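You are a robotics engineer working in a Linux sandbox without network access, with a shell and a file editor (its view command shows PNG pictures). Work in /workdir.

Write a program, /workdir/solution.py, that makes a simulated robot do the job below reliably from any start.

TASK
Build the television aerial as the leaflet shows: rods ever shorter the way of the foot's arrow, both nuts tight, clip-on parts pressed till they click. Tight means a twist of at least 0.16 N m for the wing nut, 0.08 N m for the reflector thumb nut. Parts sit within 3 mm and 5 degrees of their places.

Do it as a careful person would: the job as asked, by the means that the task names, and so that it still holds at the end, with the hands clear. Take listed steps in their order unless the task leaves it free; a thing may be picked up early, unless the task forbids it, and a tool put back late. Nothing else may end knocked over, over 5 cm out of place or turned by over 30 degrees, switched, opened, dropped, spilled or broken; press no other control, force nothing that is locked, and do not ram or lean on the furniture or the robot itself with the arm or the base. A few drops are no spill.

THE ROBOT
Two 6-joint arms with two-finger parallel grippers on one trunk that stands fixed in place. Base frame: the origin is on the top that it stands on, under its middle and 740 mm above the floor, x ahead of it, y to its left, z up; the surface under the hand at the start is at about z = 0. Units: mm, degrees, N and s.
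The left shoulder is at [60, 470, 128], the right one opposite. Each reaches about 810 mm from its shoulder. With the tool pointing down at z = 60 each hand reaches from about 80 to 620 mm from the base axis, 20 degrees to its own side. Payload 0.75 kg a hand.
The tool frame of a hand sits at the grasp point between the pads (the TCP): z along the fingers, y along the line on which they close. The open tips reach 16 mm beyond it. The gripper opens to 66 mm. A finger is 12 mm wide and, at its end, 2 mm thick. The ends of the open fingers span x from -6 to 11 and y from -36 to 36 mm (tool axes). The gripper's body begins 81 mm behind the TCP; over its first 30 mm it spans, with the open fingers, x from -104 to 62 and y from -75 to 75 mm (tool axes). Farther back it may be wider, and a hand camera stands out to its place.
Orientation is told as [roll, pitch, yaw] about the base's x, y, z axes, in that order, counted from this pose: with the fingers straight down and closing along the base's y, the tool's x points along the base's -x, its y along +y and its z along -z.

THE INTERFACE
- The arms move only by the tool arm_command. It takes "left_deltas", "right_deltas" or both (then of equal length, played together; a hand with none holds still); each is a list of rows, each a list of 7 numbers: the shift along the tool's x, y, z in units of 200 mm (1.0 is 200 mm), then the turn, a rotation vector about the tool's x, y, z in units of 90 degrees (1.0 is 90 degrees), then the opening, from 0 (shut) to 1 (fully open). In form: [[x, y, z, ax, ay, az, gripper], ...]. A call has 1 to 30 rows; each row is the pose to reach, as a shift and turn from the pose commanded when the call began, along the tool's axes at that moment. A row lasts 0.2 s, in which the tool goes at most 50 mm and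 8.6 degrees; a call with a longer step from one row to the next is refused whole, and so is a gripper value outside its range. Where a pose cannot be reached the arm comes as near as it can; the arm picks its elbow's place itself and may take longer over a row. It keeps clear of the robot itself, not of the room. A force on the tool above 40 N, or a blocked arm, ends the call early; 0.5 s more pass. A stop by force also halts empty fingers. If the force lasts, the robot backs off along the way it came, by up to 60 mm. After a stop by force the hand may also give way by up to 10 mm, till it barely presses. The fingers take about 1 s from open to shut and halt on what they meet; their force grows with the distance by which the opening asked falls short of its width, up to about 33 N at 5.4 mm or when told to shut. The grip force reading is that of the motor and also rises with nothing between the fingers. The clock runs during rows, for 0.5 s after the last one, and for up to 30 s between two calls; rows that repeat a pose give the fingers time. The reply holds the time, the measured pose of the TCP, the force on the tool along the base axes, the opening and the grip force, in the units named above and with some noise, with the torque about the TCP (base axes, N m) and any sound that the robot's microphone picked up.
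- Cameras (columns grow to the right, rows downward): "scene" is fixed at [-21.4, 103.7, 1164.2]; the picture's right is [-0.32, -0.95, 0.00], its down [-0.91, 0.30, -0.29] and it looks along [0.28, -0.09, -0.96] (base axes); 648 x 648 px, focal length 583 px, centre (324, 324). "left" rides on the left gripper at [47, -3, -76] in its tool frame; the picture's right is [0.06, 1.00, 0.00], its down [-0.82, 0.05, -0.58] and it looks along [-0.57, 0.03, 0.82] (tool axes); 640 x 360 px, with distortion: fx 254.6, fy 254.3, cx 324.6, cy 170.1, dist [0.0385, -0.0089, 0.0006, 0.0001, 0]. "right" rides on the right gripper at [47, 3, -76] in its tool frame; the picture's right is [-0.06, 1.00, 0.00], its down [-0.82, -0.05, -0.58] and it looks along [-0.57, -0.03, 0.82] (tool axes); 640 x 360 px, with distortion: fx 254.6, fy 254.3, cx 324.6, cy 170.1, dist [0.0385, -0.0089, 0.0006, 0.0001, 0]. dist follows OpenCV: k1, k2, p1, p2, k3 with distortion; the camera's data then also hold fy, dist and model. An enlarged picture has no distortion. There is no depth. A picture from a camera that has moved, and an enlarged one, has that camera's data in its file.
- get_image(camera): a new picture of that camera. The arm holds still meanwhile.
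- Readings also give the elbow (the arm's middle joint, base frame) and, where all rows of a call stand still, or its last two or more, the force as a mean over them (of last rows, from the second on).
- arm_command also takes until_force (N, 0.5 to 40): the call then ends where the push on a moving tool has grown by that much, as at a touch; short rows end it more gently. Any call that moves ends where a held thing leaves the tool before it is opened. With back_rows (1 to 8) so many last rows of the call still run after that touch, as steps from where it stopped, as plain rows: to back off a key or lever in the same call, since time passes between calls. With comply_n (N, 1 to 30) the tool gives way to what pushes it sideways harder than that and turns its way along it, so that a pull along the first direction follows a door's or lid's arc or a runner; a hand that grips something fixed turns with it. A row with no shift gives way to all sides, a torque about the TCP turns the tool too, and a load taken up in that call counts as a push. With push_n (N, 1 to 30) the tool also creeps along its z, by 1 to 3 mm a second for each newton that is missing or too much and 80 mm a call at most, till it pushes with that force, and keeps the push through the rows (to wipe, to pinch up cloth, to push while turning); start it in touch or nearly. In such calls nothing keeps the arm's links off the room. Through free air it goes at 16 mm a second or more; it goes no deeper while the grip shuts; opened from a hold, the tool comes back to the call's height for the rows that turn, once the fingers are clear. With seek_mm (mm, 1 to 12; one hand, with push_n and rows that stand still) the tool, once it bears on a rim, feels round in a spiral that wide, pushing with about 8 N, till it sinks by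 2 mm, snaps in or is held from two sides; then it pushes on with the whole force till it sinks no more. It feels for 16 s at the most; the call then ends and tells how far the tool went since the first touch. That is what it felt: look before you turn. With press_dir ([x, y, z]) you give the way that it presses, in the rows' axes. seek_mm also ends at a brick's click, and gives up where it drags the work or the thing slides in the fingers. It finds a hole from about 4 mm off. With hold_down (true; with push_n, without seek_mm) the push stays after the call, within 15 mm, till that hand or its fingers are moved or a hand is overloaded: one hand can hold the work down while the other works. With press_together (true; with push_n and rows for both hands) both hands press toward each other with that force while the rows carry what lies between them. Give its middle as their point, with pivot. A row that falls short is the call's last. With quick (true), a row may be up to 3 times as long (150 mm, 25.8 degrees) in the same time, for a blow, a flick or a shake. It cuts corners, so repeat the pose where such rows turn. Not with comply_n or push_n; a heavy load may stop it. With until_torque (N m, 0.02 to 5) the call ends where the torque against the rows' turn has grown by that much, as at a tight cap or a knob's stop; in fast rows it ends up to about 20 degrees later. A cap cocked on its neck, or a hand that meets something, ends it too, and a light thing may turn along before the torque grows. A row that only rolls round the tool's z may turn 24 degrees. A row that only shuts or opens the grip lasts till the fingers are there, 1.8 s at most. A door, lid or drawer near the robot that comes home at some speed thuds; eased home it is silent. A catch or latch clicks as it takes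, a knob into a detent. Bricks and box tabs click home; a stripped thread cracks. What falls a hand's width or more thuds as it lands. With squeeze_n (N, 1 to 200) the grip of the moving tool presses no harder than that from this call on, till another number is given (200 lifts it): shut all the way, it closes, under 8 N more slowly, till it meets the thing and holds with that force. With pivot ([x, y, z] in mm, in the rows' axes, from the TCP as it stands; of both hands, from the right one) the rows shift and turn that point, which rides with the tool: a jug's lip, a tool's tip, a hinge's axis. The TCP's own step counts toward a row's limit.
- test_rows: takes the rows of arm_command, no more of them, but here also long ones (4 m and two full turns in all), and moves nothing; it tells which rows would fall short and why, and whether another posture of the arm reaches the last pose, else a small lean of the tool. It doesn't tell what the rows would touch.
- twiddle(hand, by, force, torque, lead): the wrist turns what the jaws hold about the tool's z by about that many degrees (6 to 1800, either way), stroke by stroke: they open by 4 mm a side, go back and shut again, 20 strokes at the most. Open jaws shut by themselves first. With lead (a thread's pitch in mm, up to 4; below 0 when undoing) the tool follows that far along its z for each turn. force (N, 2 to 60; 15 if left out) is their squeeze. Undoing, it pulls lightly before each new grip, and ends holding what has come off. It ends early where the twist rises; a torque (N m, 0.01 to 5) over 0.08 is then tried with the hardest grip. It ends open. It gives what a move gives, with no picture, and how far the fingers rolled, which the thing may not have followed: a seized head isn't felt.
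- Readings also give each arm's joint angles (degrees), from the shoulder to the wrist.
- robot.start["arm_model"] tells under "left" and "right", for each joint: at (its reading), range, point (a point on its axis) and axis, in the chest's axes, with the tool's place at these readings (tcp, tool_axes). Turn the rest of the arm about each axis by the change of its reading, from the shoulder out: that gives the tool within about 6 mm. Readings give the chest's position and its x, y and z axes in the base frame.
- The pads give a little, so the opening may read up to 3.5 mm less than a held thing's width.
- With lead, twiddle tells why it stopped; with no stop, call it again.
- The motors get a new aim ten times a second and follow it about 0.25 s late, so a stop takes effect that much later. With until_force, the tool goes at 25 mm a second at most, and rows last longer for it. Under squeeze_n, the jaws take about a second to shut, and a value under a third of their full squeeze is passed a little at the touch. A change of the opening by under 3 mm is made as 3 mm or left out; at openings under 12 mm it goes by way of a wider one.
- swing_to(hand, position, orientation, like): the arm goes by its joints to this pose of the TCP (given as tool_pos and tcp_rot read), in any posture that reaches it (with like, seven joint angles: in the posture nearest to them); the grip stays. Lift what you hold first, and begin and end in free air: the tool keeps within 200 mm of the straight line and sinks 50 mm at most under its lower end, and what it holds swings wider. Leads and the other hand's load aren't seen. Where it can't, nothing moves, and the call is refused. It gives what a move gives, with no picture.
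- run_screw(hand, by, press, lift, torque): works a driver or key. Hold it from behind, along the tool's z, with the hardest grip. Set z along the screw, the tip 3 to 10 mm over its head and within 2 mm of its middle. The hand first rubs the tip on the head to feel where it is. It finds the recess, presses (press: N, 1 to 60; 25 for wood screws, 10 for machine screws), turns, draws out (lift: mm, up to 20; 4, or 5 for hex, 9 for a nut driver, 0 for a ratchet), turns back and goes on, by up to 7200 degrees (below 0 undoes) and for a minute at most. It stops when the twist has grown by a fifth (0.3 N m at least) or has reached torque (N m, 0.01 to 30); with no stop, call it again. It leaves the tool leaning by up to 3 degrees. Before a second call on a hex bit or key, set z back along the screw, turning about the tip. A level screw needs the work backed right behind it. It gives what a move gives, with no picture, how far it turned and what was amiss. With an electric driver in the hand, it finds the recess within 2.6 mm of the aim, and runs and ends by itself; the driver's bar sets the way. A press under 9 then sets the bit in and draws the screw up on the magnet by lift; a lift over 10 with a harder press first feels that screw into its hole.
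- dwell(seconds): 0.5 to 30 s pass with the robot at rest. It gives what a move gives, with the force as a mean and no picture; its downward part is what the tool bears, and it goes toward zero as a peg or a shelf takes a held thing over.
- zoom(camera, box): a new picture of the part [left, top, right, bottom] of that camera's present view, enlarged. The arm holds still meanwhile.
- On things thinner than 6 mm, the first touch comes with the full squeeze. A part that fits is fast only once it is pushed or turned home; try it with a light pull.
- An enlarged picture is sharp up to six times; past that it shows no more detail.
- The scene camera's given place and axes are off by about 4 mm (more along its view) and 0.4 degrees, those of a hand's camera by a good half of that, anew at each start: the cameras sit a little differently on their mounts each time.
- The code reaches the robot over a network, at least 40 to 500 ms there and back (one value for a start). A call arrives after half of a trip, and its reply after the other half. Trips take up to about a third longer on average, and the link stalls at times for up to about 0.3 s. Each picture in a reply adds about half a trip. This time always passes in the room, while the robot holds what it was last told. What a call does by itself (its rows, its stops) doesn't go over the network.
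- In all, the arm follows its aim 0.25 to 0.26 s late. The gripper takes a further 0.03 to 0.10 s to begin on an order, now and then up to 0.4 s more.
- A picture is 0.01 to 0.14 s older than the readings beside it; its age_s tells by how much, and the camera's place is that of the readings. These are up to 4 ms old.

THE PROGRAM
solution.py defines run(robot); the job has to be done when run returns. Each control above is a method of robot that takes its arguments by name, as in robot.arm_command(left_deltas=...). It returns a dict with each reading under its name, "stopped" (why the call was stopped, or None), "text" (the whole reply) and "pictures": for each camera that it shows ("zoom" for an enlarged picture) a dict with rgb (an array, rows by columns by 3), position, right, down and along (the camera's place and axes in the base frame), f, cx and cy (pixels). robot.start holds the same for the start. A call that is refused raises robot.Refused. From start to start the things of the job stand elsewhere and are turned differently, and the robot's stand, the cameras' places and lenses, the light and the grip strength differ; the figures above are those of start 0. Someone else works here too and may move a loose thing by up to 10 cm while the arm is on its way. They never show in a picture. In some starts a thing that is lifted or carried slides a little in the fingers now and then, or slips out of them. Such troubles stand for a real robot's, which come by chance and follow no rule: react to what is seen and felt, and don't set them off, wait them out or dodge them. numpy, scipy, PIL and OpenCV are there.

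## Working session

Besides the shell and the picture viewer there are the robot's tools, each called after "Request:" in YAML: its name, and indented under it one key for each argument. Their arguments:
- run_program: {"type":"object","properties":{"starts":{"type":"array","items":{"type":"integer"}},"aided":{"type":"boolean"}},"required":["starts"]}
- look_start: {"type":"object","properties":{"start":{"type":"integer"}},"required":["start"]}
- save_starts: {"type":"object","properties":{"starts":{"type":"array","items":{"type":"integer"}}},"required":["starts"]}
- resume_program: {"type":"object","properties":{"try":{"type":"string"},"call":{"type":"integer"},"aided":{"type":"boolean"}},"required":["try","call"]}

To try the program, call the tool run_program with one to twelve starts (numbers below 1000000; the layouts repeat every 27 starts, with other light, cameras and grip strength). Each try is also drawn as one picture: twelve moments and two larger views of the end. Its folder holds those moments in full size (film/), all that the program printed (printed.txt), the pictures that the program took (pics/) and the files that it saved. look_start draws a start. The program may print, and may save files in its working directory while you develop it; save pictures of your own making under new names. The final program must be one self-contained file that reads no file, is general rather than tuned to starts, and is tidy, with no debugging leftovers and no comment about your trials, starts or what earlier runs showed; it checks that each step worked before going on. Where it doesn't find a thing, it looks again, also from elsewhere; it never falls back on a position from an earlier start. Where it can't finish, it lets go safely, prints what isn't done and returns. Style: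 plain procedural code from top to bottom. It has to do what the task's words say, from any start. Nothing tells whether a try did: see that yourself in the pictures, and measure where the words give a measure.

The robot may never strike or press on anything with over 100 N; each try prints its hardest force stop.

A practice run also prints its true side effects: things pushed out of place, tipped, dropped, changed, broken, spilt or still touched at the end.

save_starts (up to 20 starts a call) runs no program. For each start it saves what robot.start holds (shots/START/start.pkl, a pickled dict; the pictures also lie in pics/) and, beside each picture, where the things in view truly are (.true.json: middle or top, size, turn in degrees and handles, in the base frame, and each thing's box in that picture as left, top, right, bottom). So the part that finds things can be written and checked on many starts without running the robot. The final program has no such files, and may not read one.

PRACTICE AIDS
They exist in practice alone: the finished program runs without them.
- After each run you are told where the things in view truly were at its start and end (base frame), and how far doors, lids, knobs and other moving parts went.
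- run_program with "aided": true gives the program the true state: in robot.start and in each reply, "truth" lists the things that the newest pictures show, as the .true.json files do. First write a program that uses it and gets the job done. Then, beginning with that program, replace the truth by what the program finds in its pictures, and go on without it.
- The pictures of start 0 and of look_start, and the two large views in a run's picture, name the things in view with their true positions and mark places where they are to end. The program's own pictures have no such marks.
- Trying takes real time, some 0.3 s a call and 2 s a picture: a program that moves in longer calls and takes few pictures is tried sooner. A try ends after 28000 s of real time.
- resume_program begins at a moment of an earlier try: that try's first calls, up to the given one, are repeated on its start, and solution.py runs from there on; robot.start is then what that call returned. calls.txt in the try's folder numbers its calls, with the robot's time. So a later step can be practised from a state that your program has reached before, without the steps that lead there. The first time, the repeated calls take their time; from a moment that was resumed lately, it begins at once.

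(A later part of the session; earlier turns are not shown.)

```bash
cd /workdir; cat src/30_vision.py; W=200 tools/lg.sh 046_start59 0 110 | grep -v settle | cut -c1-200 | head -30
```

```text
# ---------------------------------------------------------------- seeing: fit the edges of known shapes to pictures
# A body is a dict with a pose "T" and a "shape"; a camera is a dict with a pose "T".

def camera_pose(picture):
    axes = np.column_stack([picture["right"], picture["down"], picture["along"]])
    return pose(picture["position"], Rotation.from_matrix(axes).as_matrix())


def make_view(picture, camera):
    image = cv2.GaussianBlur(np.asarray(picture["rgb"], np.float32), (0, 0), 0.8)
    slope = np.linalg.norm(image[::3, 2::3][:, :-1] - image[::3, :-2:3][:, :-1], axis=2) / 2
    grain = np.median(slope / (image[::3, 2::3][:, :-1].mean(2) + 30))
    return {"camera": camera, "f": picture["f"], "centre": np.array([picture["cx"], picture["cy"]]) - 0.5,
            "image": image, "size": np.array(image.shape[1::-1]), "faint": max(0.008, 2.0 * grain)}


def project(view, points):
    """Pixels of points that are given in the camera's frame."""
    return view["centre"] + view["f"] * points[..., :2] / np.maximum(points[..., 2:], 1e-3)


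def hidden(points, eye, body, grow):
    """Which of the points (room frame) the body hides from the eye."""
    back = inv(body["T"])
    points, eye, shape = apply(back, points), apply(back, eye), body["shape"]
    rays = points - eye
    share = np.clip((shape["centre"] - eye) @ rays.T / np.sum(rays * rays, 1), 0, 1)
    near = np.linalg.norm(eye + share[:, None] * rays - shape["centre"], axis=1) < shape["radius"] + grow + 1
    out = np.zeros(len(points), bool)
    if near.any():
        normals, offsets = shape["planes"][:, :3].astype(np.float32), (shape["planes"][:, 3] + grow).astype(np.float32)
        start = points[near].astype(np.float32) @ normals.T - offsets
        fall = start - (normals @ eye.astype(np.float32) - offsets)
        cross = start / np.where(np.abs(fall) < 1e-6, np.float32(1e-6), fall)
        enter = np.maximum.reduceat(np.where(fall >= 0, cross, np.float32(0)), shape["first"], axis=1)
        leave = np.minimum.reduceat(np.where(fall < 0, cross, np.float32(1)), shape["first"], axis=1)
        out[near] = np.any(np.minimum(leave, 1) > np.maximum(enter, 0), axis=1)
    return out


def blind(view):
    """The parts of the robot that hide things in the view; some of them ride with the camera."""
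    return [dict(body, T=view["camera"]["T"] @ body["T"]) if "rides" in body else body for body in view.get("blind", ())]


def outline(view, body, others=(), most=300, border=4):
    """The body's visible edge samples: their indices, pixels, normals in the picture and depths."""
    shape = body["shape"]
    M = inv(view["camera"]["T"]) @ body["T"]
    eye = inv(M)[:3, 3]
    rays = eye - shape["points"]
    fa, fb = np.einsum("ij,ij->i", rays, shape["na"]) > 0, np.einsum("ij,ij->i", rays, shape["nb"]) > 0
    index = np.flatnonzero(np.where(shape["smooth"], fa != fb, fa | fb))
    local = apply(M, shape["points"][index])
    pixels = project(view, local)
    tangents = project(view, local + 0.1 * shape["along"][index] @ M[:3, :3].T) - pixels
    length = np.linalg.norm(tangents, axis=1)
    keep = (local[:, 2] > 20) & np.all((pixels > border) & (pixels < view["size"] - 1 - border), 1)
    keep = np.flatnonzero(keep & (length * local[:, 2] > 0.025 * view["f"]))
    keep = keep[::1 + len(keep) // (2 * most)]
    points, eye = apply(body["T"], shape["points"][index[keep]]), view["camera"]["T"][:3, 3]
    free = ~hidden(points, eye, body, -0.06)
    for other in [*others, *blind(view)]:
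        if other is not body and free.any():
            free[free] = ~hidden(points[free], eye, other, other.get("halo", -0.3))
    keep = keep[free]
    keep = keep[np.unique(np.linspace(0, len(keep) - 1, min(most, len(keep))).astype(int))]
    normals = tangents[keep, ::-1] * [1, -1] / length[keep, None]
    return index[keep], pixels[keep], normals, local[keep, 2]


def edges_across(view, pixels, normals, reach):
    """The four strongest edges along each normal: their offsets and strengths (0 to 1)."""
    steps = np.arange(-reach - 2, reach + 3, dtype=np.float32)
    aside = np.array([-2.5, 0, 2.5])[None, :, None, None] * (normals[:, ::-1] * [1, -1])[:, None, None, :]
    grid = pixels[:, None, None, :] + aside + steps[None, None, :, None] * normals[:, None, None, :]
    profile = cv2.remap(view["image"], grid.reshape(-1, len(steps), 2).astype(np.float32), None, cv2.INTER_LINEAR,
                        borderMode=cv2.BORDER_REPLICATE).reshape(len(pixels), 3, len(steps), 3).mean(1)
    slope = np.linalg.norm(profile[:, 2:] - profile[:, :-2], axis=2) / 2
    before, here, after = slope[:, :-2], slope[:, 1:-1], slope[:, 2:]
    contrast = np.where((here >= before) & (here > after), here / (profile[:, 2:-2].mean(2) + 30), 0)
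    offsets = steps[2:-2] + (after - before) / np.maximum(2 * (2 * here - before - after), 1e-6)
    best = np.argsort(-contrast, axis=1)[:, :4]
    contrast = np.take_along_axis(contrast, best, 1)
    strength = contrast ** 2 / (contrast ** 2 + (2 * view["faint"]) ** 2)
    return np.take_along_axis(offsets, best, 1), strength * (0.5 + 0.5 * contrast / (contrast[:, :1] + 1e-6))


def edge_maps(view, shrink):
    """For eight directions, how near each pixel of the shrunk picture is to an edge with that normal."""
    if ("edges", shrink) not in view:
        image = cv2.resize(view["image"], None, fx=1 / shrink, fy=1 / shrink, interpolation=cv2.INTER_AREA)
        level = 8 * (cv2.blur(image, (3, 3)).mean(2) + 30)
        gx, gy = cv2.Sobel(image, cv2.CV_32F, 1, 0), cv2.Sobel(image, cv2.CV_32F, 0, 1)
        c, s = (gx * gx - gy * gy).sum(2) / level ** 2, 2 * (gx * gy).sum(2) / level ** 2
        power = np.hypot(c, s) + 1e-9
        strength = power / (power + (2.5 * view["faint"] * shrink ** 0.5) ** 2)
        strength *= power / cv2.dilate(power, np.ones((3, 3)))
        maps = []
        for angle in np.arange(8) * np.pi / 4:
            response = strength * np.maximum((c * float(np.cos(angle)) + s * float(np.sin(angle))) / power, 0) ** 2
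            near = np.maximum(response, 0.8 * cv2.dilate(response, np.ones((3, 3))))
            maps.append(np.maximum(near, 0.45 * cv2.dilate(response, np.ones((5, 5)))))
        view["edges", shrink] = np.array(maps, np.float32)
    return view["edges", shrink]


def slide_scores(maps, layers, pixels, reach, size):
    """The mean of the maps under the pixels, for every shift of up to reach pixels."""
    total = np.zeros((2 * reach + 1, 2 * reach + 1), np.float32)
    width, height = map(int, size)
    for layer, (u, v) in zip(layers.tolist(), np.round(pixels).astype(int).tolist()):
        u0, v0, u1, v1 = max(u - reach, 0), max(v - reach, 0), min(u + reach + 1, width), min(v + reach + 1, height)
        if u1 > u0 and v1 > v0:
            total[v0 - v + reach:v1 - v + reach, u0 - u + reach:u1 - u + reach] += maps[layer][v0:v1, u0:u1]
    return total / max(len(pixels), 1)


def directions(normals):
    return np.round(np.arctan2(normals[:, 1], normals[:, 0]) * 8 / np.pi).astype(int) % 8


def best_shift(view, pixels, normals, reach):
    """The shift of up to reach pixels that lays the samples on edges best."""
    shrink = 2 if reach < 40 else 3 if reach < 90 else 4
    small = int(reach / shrink) + 1
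    maps = edge_maps(view, shrink)
    scores = slide_scores(maps, directions(normals), (pixels + 0.5) / shrink - 0.5, small, maps.shape[:0:-1])
    steps = np.arange(-small, small + 1)
    scores -= 0.06 * np.hypot(*np.meshgrid(steps, steps)) / small
    v, u = np.unravel_index(np.argmax(scores), scores.shape)
    return np.array([steps[u], steps[v]]) * shrink


def cross_matrix(v):
    return np.array([[0, -v[2], v[1]], [v[2], 0, -v[0]], [-v[1], v[0], 0]])


def tie(a, b, mm, degrees, relative=None):
    """What is known beforehand: b stays at its pose relative to a (or to the room) within so much."""
    if relative is None:
        relative = b["T"].copy() if a is None else inv(a["T"]) @ b["T"]
    return a, b, relative, 1 / np.concatenate([np.broadcast_to(mm, 3), np.radians(np.broadcast_to(degrees, 3))])


def solve_poses(matches, ties, free, blur):
    """One Gauss-Newton step on the free poses; edges count by how near they are, on the scale blur."""
    slot = {id(node): slice(6 * i, 6 * i + 6) for i, node in enumerate(free)}
    H, g = 1e-9 * np.eye(6 * len(free)), np.zeros(6 * len(free))

    def add(terms, residual, weight):
        terms = [(slot[id(node)], J) for node, J in terms if id(node) in slot]
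        for rows, J in terms:
            g[rows] += J.T @ (weight * residual)
            for columns, K in terms:
                H[rows, columns] += J.T @ (weight[:, None] * K)

    for m in matches:
        view, body, normals = m["view"], m["body"], m["normals"]
        M = inv(view["camera"]["T"]) @ body["T"]
        local = apply(M, m["points"])
        scale = view["f"] / local[:, 2]
        miss = np.sum(project(view, local) * normals, 1)[:, None] - m["at"]
        sigma = np.hypot(0.6, body["shape"]["haze"][m["index"]] * scale)
        off = miss if m["guide"] is None else m["guide"][:, None] - m["at"]
        odds = m["strength"] * np.exp(-0.5 * (off / np.maximum(sigma, blur * m["reach"])[:, None]) ** 2)
        residual = np.sum(odds * miss, 1) / (odds.sum(1) + 1e-9)
        m.update(guide=None, weight=odds.sum(1) / (odds.sum(1) + 0.15), residual=residual, sigma=sigma)
        G = scale[:, None] * np.column_stack([normals, -np.sum(normals * local[:, :2], 1) / local[:, 2]])
        B = G @ M[:3, :3]
        weight = m["weight"] / (9 * np.maximum(sigma, 0.5 * blur * m["reach"]) ** 2)
        add([(body, np.hstack([B, np.cross(m["points"], B)])), (view["camera"], np.hstack([-G, np.cross(G, local)]))],
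            residual, weight)
        m["terms"] = (B, G, local, weight)
    for a, b, relative, stiffness in ties:
        error = inv(relative if a is None else a["T"] @ relative) @ b["T"]
        back = inv(relative)
        R = back[:3, :3]
        lever = np.block([[R, cross_matrix(back[:3, 3]) @ R], [np.zeros((3, 3)), R]])
        add([(b, np.eye(6)), (a, -lever)], np.concatenate([error[:3, 3], rotvec(error)]), stiffness ** 2)
    step = -np.linalg.solve(H, g)
    for node in free:
        d = step[slot[id(node)]]
        node["T"] = node["T"] @ pose(d[:3], cv2.Rodrigues(d[3:])[0])
    return H


def outlines(views, bodies, others, most, search):
    """Each body's outline in each view, slid by up to search mm onto the edges there; a "group" slides as one."""
    for view in views:
        groups = {}
        for body in bodies:
            line = outline(view, body, others, most)
            if len(line[0]) >= 8:
                groups.setdefault(body.get("group", id(body)), []).append((body, *line))
        for group in groups.values():
            pixels, normals, depths = (np.concatenate([line[k] for line in group]) for k in (2, 3, 4))
            shift = best_shift(view, pixels, normals, search * view["f"] / np.median(depths)) if search else 0
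            for body, index, pixels, normals, depths in group:
                yield view, body, index, pixels + shift, normals, np.max(body["shape"]["haze"][index] * view["f"] / depths)


def support(matches):
    """Which share of the edges has been found, where the few across a long thing count as much as the many along it."""
    found, counts = np.zeros((2, len(matches), 6))
    for i, m in enumerate(matches):
        sector = np.round(np.arctan2(m["normals"][:, 1], m["normals"][:, 0]) * 6 / np.pi).astype(int) % 6
        found[i], counts[i] = np.bincount(sector, m["weight"] > 0.5, 6), np.bincount(sector, minlength=6)
    return np.sum(found / (counts + 12)) / (np.sum(counts / (counts + 12)) + 1e-6)


def fit(views, bodies, free, ties, others=(), search=0.0, rounds=(10, 5, 3), most=300):
    """Moves the free bodies and cameras till the bodies' edges lie on the pictures' edges.

    Notes in each body which share of its edges was "matched", out of how many "seen", and their "support"."""
    others = list(others) + [b for b in bodies if not any(b is o for o in others)]
    for turn, reach in enumerate(rounds):
        matches = []
        for view, body, index, pixels, normals, haze in outlines(views, bodies, others, most, search * (turn == 0)):
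            offsets, strength = edges_across(view, pixels, normals, max(reach, min(int(2 * haze) + 2, 10)))
            guide = np.sum(pixels * normals, 1)
            matches.append({"view": view, "body": body, "points": body["shape"]["points"][index], "index": index,
                            "normals": normals, "at": guide[:, None] + offsets, "strength": strength,
                            "guide": guide, "reach": reach})
        for blur in (0.5, 0.4, 0.3, 0.2):
            information = solve_poses(matches, ties, free, blur)
    for body in bodies:
        own = [m for m in matches if m["body"] is body]
        weights = np.concatenate([m["weight"] for m in own] + [[]])
        body.update(seen=len(weights), matched=np.sum(weights > 0.5) / max(len(weights), 1), support=support(own))
    return information, matches

[54] > search dipole
[63] NOWHERE go_and_look right
[71] NOWHERE go_and_look right
[79] NOWHERE go_and_look left
[101] > search reflector
```

```bash
cd /workdir; wc -l src/*; cat src/75_survey*
```

```text
   125 src/00_kin.py
    99 src/10_solids.py
   159 src/20_parts.py
   233 src/30_vision.py
    97 src/40_space.py
   336 src/50_arm.py
   109 src/60_look.py
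   331 src/70_find.py
   149 src/75_survey.py
   284 src/80_plan.py
   239 src/85_measure.py
   208 src/88_handle.py
   246 src/89_fasten.py
    75 src/90_job.py
  2690 total


# ---------------------------------------------------------------- the survey: what lies where, and how the arms truly stand

REJECTED = []   # (name, place) of what looked like a part from afar, but was none


def look_for(views, names):
    """Searches the views for the parts; those found go into the world. A view tells the "area" that it shows."""
    levels = [(view, level_view(view, *view["area"], 1.0 if view["camera"] is SCENE else 0.7)) for view in views if "area" in view]
    for name in names:
        known, spots, chosen = [body for other, body in WORLD.items() if other != name], [], []
        for view, level in levels:
            spots += [(strength, view, spot) for strength, spot in seeds(dict(level, free=free_pixels(level, known)), name, 4)]
        for _, view, spot in sorted(spots, key=lambda s: -s[0]):
            if (sum(np.linalg.norm(spot - other) < 20 for _, other in chosen) < 2
                    and not any(name == other and np.linalg.norm((spot - place)[:2]) < 25 for other, place in REJECTED)):
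                chosen.append((view, spot))
        for batch in (chosen[:2], chosen[2:4], chosen[4:8]):
            body = recognise(views, name, batch, known)
            if body and body["shown"] > 0.45 and body["score"] > max(0.86, WORLD.get(name, {}).get("score", 0)):
                WORLD[name] = body
                if body["score"] > 1.05:
                    break
    if "foot" in names and "foot" in WORLD:
        T = WORLD["foot"]["T"]
        WORLD["foot"]["T"] = pose([*T[:2, 3], 8], frame(T[:3, 3], T[:3, 1], EZ)[:3, :3])


def missing():
    return [name for name in LOOKS if name not in WORLD]


def register(view, degrees):
    """Finds the pose of a hand's camera, which may be off by so many degrees, from the known things."""
    camera, bodies, results = view["camera"], standing(), []
    start = camera["T"]
    for roll in range(-degrees, degrees + 1, 2):
        camera["T"] = start @ pose(R=rot(EZ, roll))
        outlines = [outline(view, body, bodies, 60) for body in bodies]
        pixels, normals = (np.vstack([o[k] for o in outlines]) for k in (1, 2))
        if len(pixels) < 30:
            continue
        right, down = np.degrees(best_shift(view, pixels, normals, (0.03 + 0.024 * degrees) * view["f"]) / (1.15 * view["f"]))
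        camera["T"] = camera["T"] @ pose(R=rot(EY, -right) @ rot(EX, down))
        fit([view], bodies, [camera], [tie(None, camera, 2 + 2 * degrees, 1 + degrees / 2)], rounds=(14, 10, 6, 3), most=80)
        results.append((sum(b["matched"] * b["seen"] for b in bodies) / (30 + sum(b["seen"] for b in bodies)), camera["T"]))
    share, camera["T"] = max(results, key=lambda result: result[0], default=(0, start))
    return share > 0.45


def mount_from(view):
    """Where the camera sits on its hand, going by the fingertips in its view."""
    arm, camera = ARM[view["camera"]["hand"]], view["camera"]
    tool = {"T": camera["T"] @ inv(arm["mount"])}
    tips = finger_bodies(tool["T"], arm["width"], FINGERTIPS)
    ties = [tie(None, tool, 3, 0.3)] + [tie(tool, tip, (0.01, 0.05, 0.01), 0.01) for tip in tips]
    fit([dict(view, blind=())], tips, [tool] + tips, ties, rounds=(22, 12, 6, 3))
    return inv(tool["T"]) @ camera["T"]


def fit_model(hand):
    """Fits the arm's errors to the camera poses that have been measured."""
    arm = ARM[hand]
    qs = np.array([camera["q"] for camera in arm["samples"]])
    seen = np.array([inv(camera["T"]) for camera in arm["samples"]])
    slack = np.diag([0.7] * 3 + [np.radians(0.12)] * 3) ** 2
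    weights = np.array([np.linalg.inv(np.linalg.cholesky(camera["doubt"] + slack)) for camera in arm["samples"]])

    def misfit(scaled):
        errors = seen @ modelled_pose(hand, qs, scaled * MODEL_SPREAD) @ arm["mount"]
        errors = np.hstack([errors[:, :3, 3], Rotation.from_matrix(errors[:, :3, :3]).as_rotvec()])
        return np.r_[np.einsum("nij,nj->ni", weights, errors).ravel(), scaled]

    arm["model"] = least_squares(misfit, arm["model"] / MODEL_SPREAD, loss="soft_l1", f_scale=2.0).x * MODEL_SPREAD
    update_pose(hand)


def adjust_all(views):
    """Fits all cameras and all things to all the views at once, and the arms to the cameras."""
    cameras = list({id(view["camera"]): view["camera"] for view in views if view["camera"] is not SCENE}.values())
    bodies = standing()
    ties = [tie(None, camera, 8, 2) for camera in cameras] + [tie(None, SCENE, 5, 0.5)]
    for name, body in WORLD.items():
        flat = {"board": (0.01, 0.01), "tray": (3, 1), "leaflet": (5, 1), "foot": (3, 1)}.get(name)
        ties.append(tie(None, body, (flat[0], flat[0], 0.02), (0.02, 0.02, flat[1])) if flat else rest_tie(body))
    information, _ = fit(views, bodies, cameras + [SCENE] + bodies, ties, rounds=(7, 3), most=150)
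    doubts = np.linalg.inv(information)
    for i, camera in enumerate(cameras):
        camera["doubt"] = doubts[6 * i:6 * i + 6, 6 * i:6 * i + 6]
    for hand in {camera["hand"] for camera in cameras}:
        fit_model(hand)


def complete(views):
    """Brings all views into agreement, drops what they do not bear out and looks for what is missing."""
    adjust_all(views)
    for name in LOOKS:
        if name in WORLD and WORLD[name]["matched"] < 0.62:
            del WORLD[name]
    if missing():
        look_for(views, missing())
    adjust_all(views)


def learn_from(view):
    """Uses a hand's wide view to know the arm better. Tells whether it was of use."""
    camera = view["camera"]
    arm = ARM[camera["hand"]]
    if not (len(arm["samples"]) > 1 and register(view, 2) or register(view, 4 if len(arm["samples"]) > 2 else 8)):
        return False
    camera["doubt"] = np.diag([1.5] * 3 + [np.radians(0.3)] * 3) ** 2
    arm["samples"].append(camera)
    fit_model(camera["hand"])
    return True


def scan_aims(hand):
    """Spots spread over the hand's half of the bench, first those with most known things round them."""
    board, s = WORLD["board"]["T"][:3, 3], -SIDE[hand]
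    aims = [np.array([x, y, 10.0]) for x, y in ((board[0] + 25, board[1] + 70 * s), (board[0] + 50, board[1] + 300 * s),
                                                (board[0] + 40, board[1] + 430 * s), (190, 300 * s), (200, 60 * s))]
    return sorted(aims, key=lambda aim: -min(3, sum(np.linalg.norm(middle(b) - aim) < 170 for b in standing("board"))))


def survey():
    """Finds the things on the bench and calibrates both arms."""
    picture = RIG["robot"].start["pictures"]["scene"]
    SCENE.update(picture=picture, T=camera_pose(picture))
    for hand in HANDS:
        rest(hand)
    views = [dict(scene_view(), area=(BENCH.min(0), BENCH.max(0)))]
    find_fixtures(views[0])
    look_for(views, missing())
    for hand in HANDS:
        mounts = []
        for aim in scan_aims(hand):
            if go_and_look(hand, aim):
                camera = hand_camera(hand)
                wide, close = hand_view(camera), dict(hand_view(camera, aim, 260), area=(aim - 230, aim + 230))
                mounts.append(mount_from(close))
                ARM[hand]["mount"] = mounts[np.argmin([sum(gap(a, b)[0] for b in mounts) for a in mounts])]
                wide["blind"] = close["blind"] = blind_spots(camera)
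                if learn_from(wide):
                    views += [wide, close]
        rest(hand)
        if len(ARM[hand]["samples"]) < 3:
            raise Trouble(f"the {hand} camera does not see enough of the bench")
    complete(views)
```

```bash
cd /workdir; cat src/50_arm* src/60_look*; cat /tmp/c.py
```

```text
# ---------------------------------------------------------------- moving the arms
# Poses are true ones in the room; joint angles are as the motors read them.

RIG = {"heard": ""}
FULL_WIDTH = 66.0
PAD = np.array([3.0, 0.0, 16.0])   # the middle of the fingers' ends, in the tool's frame
REST = np.array([-8.0, -42.0, 122.0, 0.0, 95.0, 0.0])
STIFFNESS = np.array([43.0, 265.0, 227.0, 10.0, 37.0, 10.4])  # N m per radian
MODEL_SPREAD = np.array([3.0] * 6 + [0.5] * 3 + [12, 12, 2, 0.2, 0.2, 0.4] + [2, 2, 2, 0.3, 0.3, 0.3])


class Trouble(Exception):
    """A step has not worked."""


def small_pose(six):
    return pose(six[:3], cv2.Rodrigues(np.radians(six[3:]))[0])


def joint_errors(model, q):
    """What the joints truly stand at beyond their readings: a fixed part, and a droop under the arm's weight."""
    upper, fore = np.sin(np.radians(q[..., 1] + 11)), np.sin(np.radians(q[..., 1] + q[..., 2]))
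    tool, none = np.sin(np.radians(q[..., 1] + q[..., 2] + q[..., 4])), np.zeros_like(upper)
    droop = [none, model[6] * (0.6 * upper + 0.4 * fore), model[7] * fore, none, model[8] * tool, none]
    return model[:6] + np.stack(droop, -1)


def modelled_pose(hand, q, model):
    return small_pose(model[9:15]) @ links(hand, q + joint_errors(model, q))[-1] @ small_pose(model[15:])


def pose_for(hand, q):
    return ARM[hand]["trim"] @ modelled_pose(hand, q, ARM[hand]["model"])


def joints_for(hand, T):
    model = ARM[hand]["model"]
    q = posture(hand, inv(ARM[hand]["trim"] @ small_pose(model[9:15])) @ T @ inv(small_pose(model[15:])))
    return q - joint_errors(model, q - joint_errors(model, q))


def update_pose(hand):
    arm = ARM[hand]
    arm["T"] = pose_for(hand, arm["q"])
    if arm["held"]:
        WORLD[arm["held"]]["T"] = arm["T"] @ arm["grip"]


def forget_trim(hand):
    """Drops the correction that the camera has given to the hand's pose: it holds only near where it was measured."""
    ARM[hand]["trim"] = np.eye(4)
    update_pose(hand)


def take_readings(reply):
    RIG["heard"] += str(reply.get("heard", ""))
    for hand, arm in ARM.items():
        arm["q"] = posture(hand, tool_pose(reply[hand + "_tool_pos"], reply[hand + "_tcp_rot"]))
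        arm["width"] = reply[hand + "_grip_width"]
        arm["force"] = np.array(reply.get(hand + "_mean force", reply[hand + "_wrist_force"]))
        arm["torque"] = np.array(reply[hand + "_ft_torque"])
        update_pose(hand)
    return reply


def connect(robot):
    RIG["robot"] = robot
    for hand, arm in ARM.items():
        arm.update(model=np.zeros(len(MODEL_SPREAD)), trim=np.eye(4), held=None, hold=None, among=None, opening=FULL_WIDTH, known=False,
                   bias=np.zeros(6), samples=[])
    take_readings(robot.start)
    for hand, arm in ARM.items():
        lose_command(hand)
        arm["mount"] = inv(arm["T"]) @ camera_pose(robot.start["pictures"][hand])
    RIG["arms at start"] = arm_bodies("left") + arm_bodies("right") + fixtures()


def command_for(hand, q, way=0):
    """The command at which the joints come to rest at q, after turning this way (-1, 0 or 1 each) against friction."""
    reach = np.sin(np.radians(q[1] + 11))
    sag, sticking = np.array([0, 0.58 + 0.9 * reach, 0.37, 0, 0.05, 0]), np.array([0.17, 0.46 + 0.58 * reach, 0.37, 0.16, 0.16, 0.17])
    return q - sag - ARM[hand]["bias"] + sticking * way


def lose_command(hand):
    """After a stop or a feeling move, the arm's command is only known to be near where the arm stands."""
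    arm = ARM[hand]
    arm.update(goal=arm["q"], sent=command_for(hand, arm["q"]), known=False)


def row_for(start, T, opening):
    step = inv(start) @ T
    return [*(step[:3, 3] / 200), *(rotvec(step) / (np.pi / 2)), opening / FULL_WIDTH]


def play(hand, commands, **options):
    """Sends joint commands as rows of tool poses, with rows in between where a step is too long."""
    arm = ARM[hand]
    while len(commands):
        start, rows = links(hand, arm["sent"])[-1], []
        q, T = arm["sent"], start
        while len(commands) and len(rows) < 30 and gap(start, T)[1] < 150:
            mm, degrees = gap(T, links(hand, commands[0])[-1])
            only_roll = np.allclose(q[:5], commands[0][:5])
            parts = int(max(mm / 40, degrees / (22 if only_roll or options.get("quick") else 7.5))) + 1
            q = q + (commands[0] - q) / parts
            commands = commands[1:] if parts == 1 else commands
            T = links(hand, q)[-1]
            rows.append(row_for(start, T, arm["opening"]))
        reply = take_readings(RIG["robot"].arm_command(**{hand + "_deltas": rows}, **options))
        arm["sent"] = q
        if reply["stopped"]:
            lose_command(hand)
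            raise Trouble(f"the {hand} arm was stopped: {reply['stopped']}")


def leading(hand, postures):
    """Commands that take the joints through the postures, each a little ahead by what friction holds back."""
    turned, way, commands = ARM[hand]["q"], np.zeros(6), []
    for q in postures:
        moved = np.abs(q - turned) > (0.06, 0.15, 0.15, 0.1, 0.12, 0.1)
        way, turned = np.where(moved, np.sign(q - turned), way), np.where(moved, q, turned)
        commands.append(command_for(hand, q, way))
    return commands


def follow(hand, postures, free=True):
    """Goes through the postures and eases off at the end, so that the joints do not creep on."""
    arm, commands = ARM[hand], leading(hand, postures)
    arm["goal"] = postures[-1]
    play(hand, commands + commands[-1:] * 2 + [command_for(hand, postures[-1])])
    miss = arm["q"] - postures[-1]
    if free and arm["known"]:
        arm["bias"] = arm["bias"] + 0.1 * np.clip(miss, -0.4, 0.4)
    elif free:
        arm["sent"] = arm["sent"] + 0.6 * np.clip(miss, -1.5, 1.5)


def line_postures(hand, start, end, pace):
    mm, degrees = gap(start, end)
    count = int(max(mm, 4 * degrees) / pace) + 1
    return list(joints_for(hand, np.array([between(start, end, (i + 1) / count) for i in range(count)])))


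def move(hand, T, pace=8.0, free=True):
    """Goes to T in a straight line, at pace mm a row; free tells that nothing is touched there."""
    postures = line_postures(hand, pose_for(hand, ARM[hand]["goal"]), T, pace)
    if joint_room(np.array(postures)).min() < -4:
        raise Trouble(f"the {hand} arm does not reach that far")
    follow(hand, postures, free)


def settle(hand, T, within, free=True):
    """Goes to T, and again while the fingertips miss it by more than so many mm along the tool's axes."""
    for tries in range(6):
        miss = apply(inv(T) @ ARM[hand]["T"], PAD) - PAD
        if tries == 5 or np.all(np.abs(miss) < within) and gap(T, ARM[hand]["T"])[1] < 2.5:
            return miss
        if tries == 2:
            regain_command(hand)
        move(hand, T, 3.0, free)


def set_fingers(hand, width, **options):
    arm, width = ARM[hand], float(np.clip(width, 0, FULL_WIDTH))
    if width != arm["opening"] or width > arm["width"] + 5:
        arm["opening"] = width
        play(hand, [arm["sent"]] * 2, **options)


def regain_command(hand):
    """Tells the arm anew which pose to hold, since commands that build on each other drift."""
    arm = ARM[hand]
    q = command_for(hand, arm["q"])
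    T = links(hand, q)[-1]
    try:
        reply = take_readings(RIG["robot"].swing_to(hand=hand, position=T[:3, 3].tolist(), like=np.insert(q, 2, 0).tolist(),
                                                    orientation=tool_angles(T).tolist()))
    except RIG["robot"].Refused:
        return
    arm.update(goal=arm["q"], sent=q, known=not reply["stopped"])


def guard_allows(hand, T, back):
    """Near the robot's own body, asks whether the arm would go to T, coming along its fingers from so far back."""
    if clearance(finger_bodies(T, 30) + [body_at(T, PALM)], robot_stands(), 90) >= 90:
        return True
    ends = [command_for(hand, joints_for(hand, T @ pose(-mm * EZ))) for mm in (back, -8)]
    postures = np.vstack([np.linspace(ARM[hand]["sent"], raised(hand, ends[0], 110, -50), 11), ends])
    poses = links(hand, postures)[-1]
    rows = np.array([row_for(poses[0], T, 30) for T in poses[1:]])
    for before, row in zip(rows, rows[1:]):
        row[3:6] = min(row[3:6], row[3:6] - 4 * unit(row[3:6]), key=lambda turn: np.linalg.norm(turn - before[3:6]))
    try:
        short = RIG["robot"].test_rows(**{hand + "_deltas": rows.tolist()}).get(hand + " hand would fall short", "")
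    except RIG["robot"].Refused:
        return False
    return "other arm" in short or not any(row in short.split("(")[0] for row in ("11", "12"))


def joint_line(hand, a, b, spacing):
    """Postures from a to b, so close that no part of the hand or its load goes further than spacing."""
    arm = ARM[hand]
    lever = max(110, WORLD[arm["held"]]["shape"]["radius"]) if arm["held"] else 110
    poses = links(hand, np.linspace(a, b, 5))[-1]
    length = sum(mm + lever * np.radians(degrees) for mm, degrees in map(gap, poses, poses[1:]))
    return np.linspace(a, b, int(length / spacing) + 2)[1:]


def arm_at(hand, q):
    """The fingers, the palm and the two links of the arm in this posture, and then what it holds."""
    arm, T = ARM[hand], pose_for(hand, q)
    load = [body_at(T @ arm["grip"], SHAPES[arm["held"]])] if arm["held"] else []
    return finger_bodies(T, arm["width"]) + [body_at(T, PALM)] + link_bodies(hand, q) + load


def others_arm(hand):
    return arm_at(OTHER[hand], ARM[OTHER[hand]]["q"])


def posture_is_free(hand, q, room):
    """Whether the arm and its load keep so far from all things, and twice as far from the other arm."""
    obstacles, mine = standing() + fixtures(), arm_at(hand, q)
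    load = mine[5:]
    return (keeps_clear(hand, q, mine[2]["T"], ARM[hand]["width"], obstacles, room, room)
            and clearance(mine, others_arm(hand), 2 * room) >= 2 * room
            and (not load or lowest(load[0]) >= room and clearance(load, obstacles + mine[3:5], room) >= room))


def route_is_free(hand, route, ends, margin):
    """Whether the arm keeps the margin all the way; near the ends (poses of the tool) less will do."""
    qs = np.vstack([joint_line(hand, a, b, 14) for a, b in zip(route, route[1:])])
    poses = pose_for(hand, qs)
    for i in np.argsort(np.arange(1, len(qs) + 1) * 0.618 % 1):
        from_end = min(mm + 2 * degrees for mm, degrees in (gap(poses[i], end) for end in ends))
        if from_end > 3 and not posture_is_free(hand, qs[i], min(margin, 0.5 + 0.2 * from_end)):
            return False
    return True


def raised(hand, q, rise, inward):
    """The posture with the wrist higher and nearer to the shoulder, and the tool as level as it was."""
    T = links(hand, q)[-1]
    toward = unit((SHOULDER[hand] - T[:3, 3]) * [1, 1, 0])
    return np.clip(posture(hand, shifted(T, rise * EZ + inward * toward)), JOINT_RANGE[:, 0] + 1, JOINT_RANGE[:, 1] - 1)


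def explored_route(hand, start, end, tries):
    """Grows a tree of free moves from either end, till the two can be joined."""
    trees, ends, dice = ([[start]], [[end]]), pose_for(hand, np.array([start, end])), np.random.default_rng(0)
    weights = np.array([1, 1, 1, 0.5, 0.5, 0.35])
    for _ in range(tries):
        aim = start + dice.random(6) * (end - start) + dice.normal(size=6) * 22 / weights
        aim, ways = np.clip(aim, JOINT_RANGE[:, 0] + 1, JOINT_RANGE[:, 1] - 1), []
        for tree in trees:
            way = min(tree, key=lambda way: np.linalg.norm((aim - way[-1]) * weights))
            step = aim - way[-1]
            q = way[-1] + step * min(1, dice.uniform(5, 35) / np.linalg.norm(step * weights))
            if route_is_free(hand, [way[-1], q], ends, 8):
                tree.append(way + [q])
            ways.append(tree[-1] if tree[-1][-1] is q else way)
        if route_is_free(hand, [ways[0][-1], ways[1][-1]], ends, 8):
            return ways[0] + ways[1][::-1]
    return None


def find_route(hand, start, end, apart, tries):
    """Postures that lead from start to end: by the shortest of some plain detours, or else by exploring."""
    if joint_room(end) <= 0 or clearance(arm_at(hand, end), others_arm(hand), apart) < apart or not posture_is_free(hand, end, 0.5):
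        return None
    detours = [(0, 0), (50, 0), (100, 30), (160, 70), (60, 100), (220, 140), (140, 200), (120, -70)]
    ups, downs = ([[raised(hand, q, *detour)] if any(detour) else [] for detour in detours] for q in (start, end))
    routes = [[start] + a + b + [end] for a, b in itertools.product(ups, downs)]
    routes += [[start] + a + [np.r_[a[0][:5], end[5]]] + b + [end] for a, b in zip(ups[1:], downs[1:])]
    routes += [[start] + a + [np.r_[b[0][:5], start[5]]] + b + [end] for a, b in zip(ups[1:], downs[1:])]
    routes.sort(key=lambda route: np.abs(np.diff(route, axis=0))[:, :3].sum())
    ends = pose_for(hand, np.array([start, end]))
    free = (route for margin in (22, 10) for route in routes if route_is_free(hand, route, ends, margin))
    return next(free, None) or explored_route(hand, start, end, tries)


def try_travel(hand, T, tries=0, ask_for_way=True):
    """Takes the hand through free air to T; the other arm makes way if it has to. Tells whether there is a way."""
    arm, other = ARM[hand], OTHER[hand]
    end = joints_for(hand, T)
    if arm["known"] and np.abs(end - arm["goal"]).max() < 0.5:
        return True
    if np.linalg.norm(T[:3, 3] - arm["T"][:3, 3]) > 100:
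        forget_trim(hand)
        end = joints_for(hand, T)
    may_ask = ask_for_way and not ARM[other]["held"] and not ARM[other]["among"] and not resting(other)
    route = may_ask and find_route(hand, arm["goal"], end, 50, 0)
    if not route and may_ask:
        try_travel(other, rest_pose(other), tries, False)
    route = route or find_route(hand, arm["goal"], end, 18, tries)
    if not route:
        return False
    regain_command(hand)
    postures = []
    for a, b in zip(route, route[1:]):
        shares = np.linspace(0, 1, len(joint_line(hand, a, b, 24 if arm["held"] else 32)) + 3)[1:]
        postures += [a + (b - a) * (0.5 - 0.5 * np.cos(np.pi * t)) for t in shares]
    follow(hand, postures)
    if np.abs(arm["q"] - end).max() > 4:
        lose_command(hand)
        raise Trouble(f"the {hand} arm has not arrived")
    return True


def travel(hand, T):
    if not try_travel(hand, T, 400):
        raise Trouble(f"the {hand} arm has no free way")


def travel_to_any(hand, poses):
    """Takes the hand to the first of the poses to which there is a way, and opens it there. Tells whether there is one."""
    first, again = itertools.tee(itertools.islice((T for T in poses if guard_allows(hand, T, 0)), 6))
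    arrived = any(try_travel(hand, T) for T in first) or any(try_travel(hand, T, 150) for T in itertools.islice(again, 2))
    if arrived:
        set_fingers(hand, FULL_WIDTH)
    return arrived


def rest_pose(hand):
    return modelled_pose(hand, REST, ARM[hand]["model"])


def resting(hand):
    return np.abs(ARM[hand]["goal"] - REST).max() < 3


def rest(hand):
    if not resting(hand):
        travel(hand, rest_pose(hand))


# ---------------------------------------------------------------- taking pictures

SCENE = {}   # the fixed camera
POOR_EYES = []   # places from which a hand's camera has not made things out
BENCH = np.array([(x, y, z) for x in (10, 620) for y in (-700, 600) for z in (0, 60)], float)


def zoom(camera, box):
    return RIG["robot"].zoom(camera=camera, box=[round(float(edge), 1) for edge in box])["pictures"]["zoom"]


def scene_view(points=BENCH, scale=3):
    """The fixed camera's view of all the points, pieced together from enlarged pictures."""
    whole, side = SCENE["picture"], 648 // scale
    centre = np.array([whole["cx"], whole["cy"]])
    pixels = project({"f": whole["f"], "centre": centre}, apply(inv(SCENE["T"]), points))
    low, high = np.clip(pixels.min(0), 0, 640).astype(int), np.clip(pixels.max(0) + 1, 8, 648).astype(int)
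    hull, size = cv2.convexHull(pixels.astype(np.float32)), np.maximum(high - low, 8) * scale
    image = np.zeros((size[1], size[0], 3), np.uint8)
    for corner in itertools.product(*(np.minimum(range(a, max(b, a + 1), side), 648 - side) for a, b in zip(low, high))):
        square = np.float32(corner + side * np.array([(0, 0), (1, 0), (1, 1), (0, 1)]))
        if cv2.intersectConvexConvex(hull, square)[0] > 0:
            tile = zoom("scene", [*corner, *square[2]])
            gain = whole["f"] * scale / tile["f"]
            shift = (centre - low) * scale - 0.5 - gain * (np.array([tile["cx"], tile["cy"]]) - 0.5)
            cv2.warpAffine(tile["rgb"], np.c_[gain * np.eye(2), np.round(shift, 2)], tuple(size.tolist()), image,
                           cv2.INTER_NEAREST, cv2.BORDER_TRANSPARENT)
    cx, cy = (centre - low) * scale
    view = make_view({"rgb": image, "f": whole["f"] * scale, "cx": cx, "cy": cy}, SCENE)
    view["blind"] = arm_bodies("left") + arm_bodies("right") + robot_stands()
    return view


def hand_camera(hand):
    arm = ARM[hand]
    return {"T": arm["T"] @ arm["mount"], "hand": hand, "q": arm["q"]}


def hand_view(camera, aim=None, size=None):
    """A hand camera's view of so many mm round the aim, or all that it sees."""
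    box = [0, 0, 640, 360]
    if aim is not None:
        local = apply(inv(camera["T"]), aim)
        flat = local[:2] / max(local[2], 1)
        pixel = np.array([324.6, 170.1]) + 254.5 * flat * (1 + 0.035 * min(flat @ flat, 2))
        half = np.clip(0.5 * size * 254.5 / max(local[2], 1), 30, 180) * np.array([16 / 9, 1])
        pixel = np.clip(pixel, half, np.array([640, 360]) - half)
        box = [*(pixel - half), *(pixel + half)]
    return dict(make_view(zoom(camera["hand"], box), camera), blind=blind_spots(camera))


def blind_spots(camera):
    """What of the robot may hide things from a hand's camera; its own fingers go with the camera."""
    arm = ARM[camera["hand"]]
    fingers = finger_bodies(inv(arm["mount"]), arm["width"], FINGERS_SEEN)
    other = arm_bodies(OTHER[camera["hand"]])
    return ([dict(body, rides=True, halo=1.0) for body in fingers]
            + [dict(body, halo=2.0) for body in other] + robot_stands())


def letdowns(eyes):
    """How often the view from about each of these places has been of no use."""
    return sum((np.linalg.norm(eyes - eye, axis=-1) < 55 for eye in POOR_EYES), np.zeros(eyes.shape[:-1]))


def viewpoints(hand, aim, distances, elevations, points=()):
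    """The reachable tool poses from which the hand's camera sees the aim, and as many of the points as can be."""
    arm, poses = ARM[hand], []
    rays = [inv(arm["mount"] @ pose(R=rot(EX, pitch))) for pitch in ((8, 21) if len(points) else (8,))]
    for distance, elevation, azimuth, ray in itertools.product(distances, elevations, range(0, 360, 20), rays):
        back = rot(EZ, azimuth) @ rot(EY, -elevation) @ EX
        T = frame(aim + distance * back, rot(EZ, azimuth) @ EY, -back)
        poses.append(T @ joint_turn(2, np.arange(0, 360, 30)) @ ray)
    poses = np.concatenate(poses)
    qs = joints_for(hand, poses)
    poses, qs = poses[joint_room(qs) > 3], qs[joint_room(qs) > 3]
    cost = np.abs(qs - arm["q"]) @ [1, 1, 1, 0.5, 0.5, 0.2] + 8 * np.maximum(15 - joint_room(qs), 0) + 1.5 * np.abs(qs[:, 3])
    cost += 250 * letdowns((poses @ arm["mount"])[:, :3, 3])
    if len(points):
        screens = [body for body in standing() + fixtures() if np.linalg.norm(middle(body) - aim) < 120 + body["shape"]["radius"]]
        shares = np.array([seen_share(hand, T, FULL_WIDTH, points, screens) for T in poses])
        good = shares > 0.55 * shares.max(initial=0)
        poses, cost = poses[good], (cost - 700 * shares)[good]
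    return poses[np.argsort(cost)]


def seen_share(hand, T, width, points, screens):
    """Which share of the points the hand's camera would see with the tool at T."""
    camera = T @ ARM[hand]["mount"]
    local = apply(inv(camera), points)
    inside = np.all(np.abs(local[:, :2]) < local[:, 2:] * [1.05, 0.6], 1)
    return np.mean(inside & in_sight(camera[:3, 3], points, finger_bodies(T, width - 3, FINGERS_SEEN) + screens))


def in_sight(eye, points, bodies):
    free = np.ones(len(points), bool)
    for body in bodies:
        free &= ~hidden(points, eye, body, -0.3)
    return free


def go_and_look(hand, aim, distances=(270,), elevations=(70, 55), points=(), margin=30):
    """Takes the hand to where its camera sees the aim from above. Tells whether there is such a place."""
    obstacles, mount = standing() + fixtures(), ARM[hand]["mount"]
    return travel_to_any(hand, (T for T in viewpoints(hand, aim, distances, elevations, points)
                                if T[2, 3] > 15 + 4 * margin and hand_fits(hand, T, FULL_WIDTH, obstacles, margin)
                                and in_sight((T @ mount)[:3, 3], np.array([aim + 30 * EZ]), fixtures()).all()))
import sys,re; sys.path.insert(0,'tools')
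from replay import *
for f in sorted(glob.glob('runs/04[46]*/ck_survey.pkl')):
    d=pickle.load(open(f,'rb')); run=f.split('/')[1]; L=open(f'runs/{run}/log.txt').read()
    for h in HANDS:
        a=d['arm'][h]; res=[]
        for c in a['samples']:
            e=inv(c['T'])@modelled_pose(h,c['q'],a['model'])@a['mount']; res.append(gap(e,np.eye(4)))
        res=np.array(res); ds=np.array([[np.linalg.norm([float(x) for x in m[0].split()]),float(m[1])] for m in re.findall(h+r' d\[(.*?)\]/([0-9.]+)',L)])
        print(run,h[0],len(a['samples']),'res %.1f %.2f'%tuple(res.max(0)),'corr p90 %.1f %.2f'%tuple(np.percentile(ds,90,axis=0)),'joint',a['model'][:6].round(1),'stand',a['model'][9:15].round(1),'tool',a['model'][15:].round(1))
```

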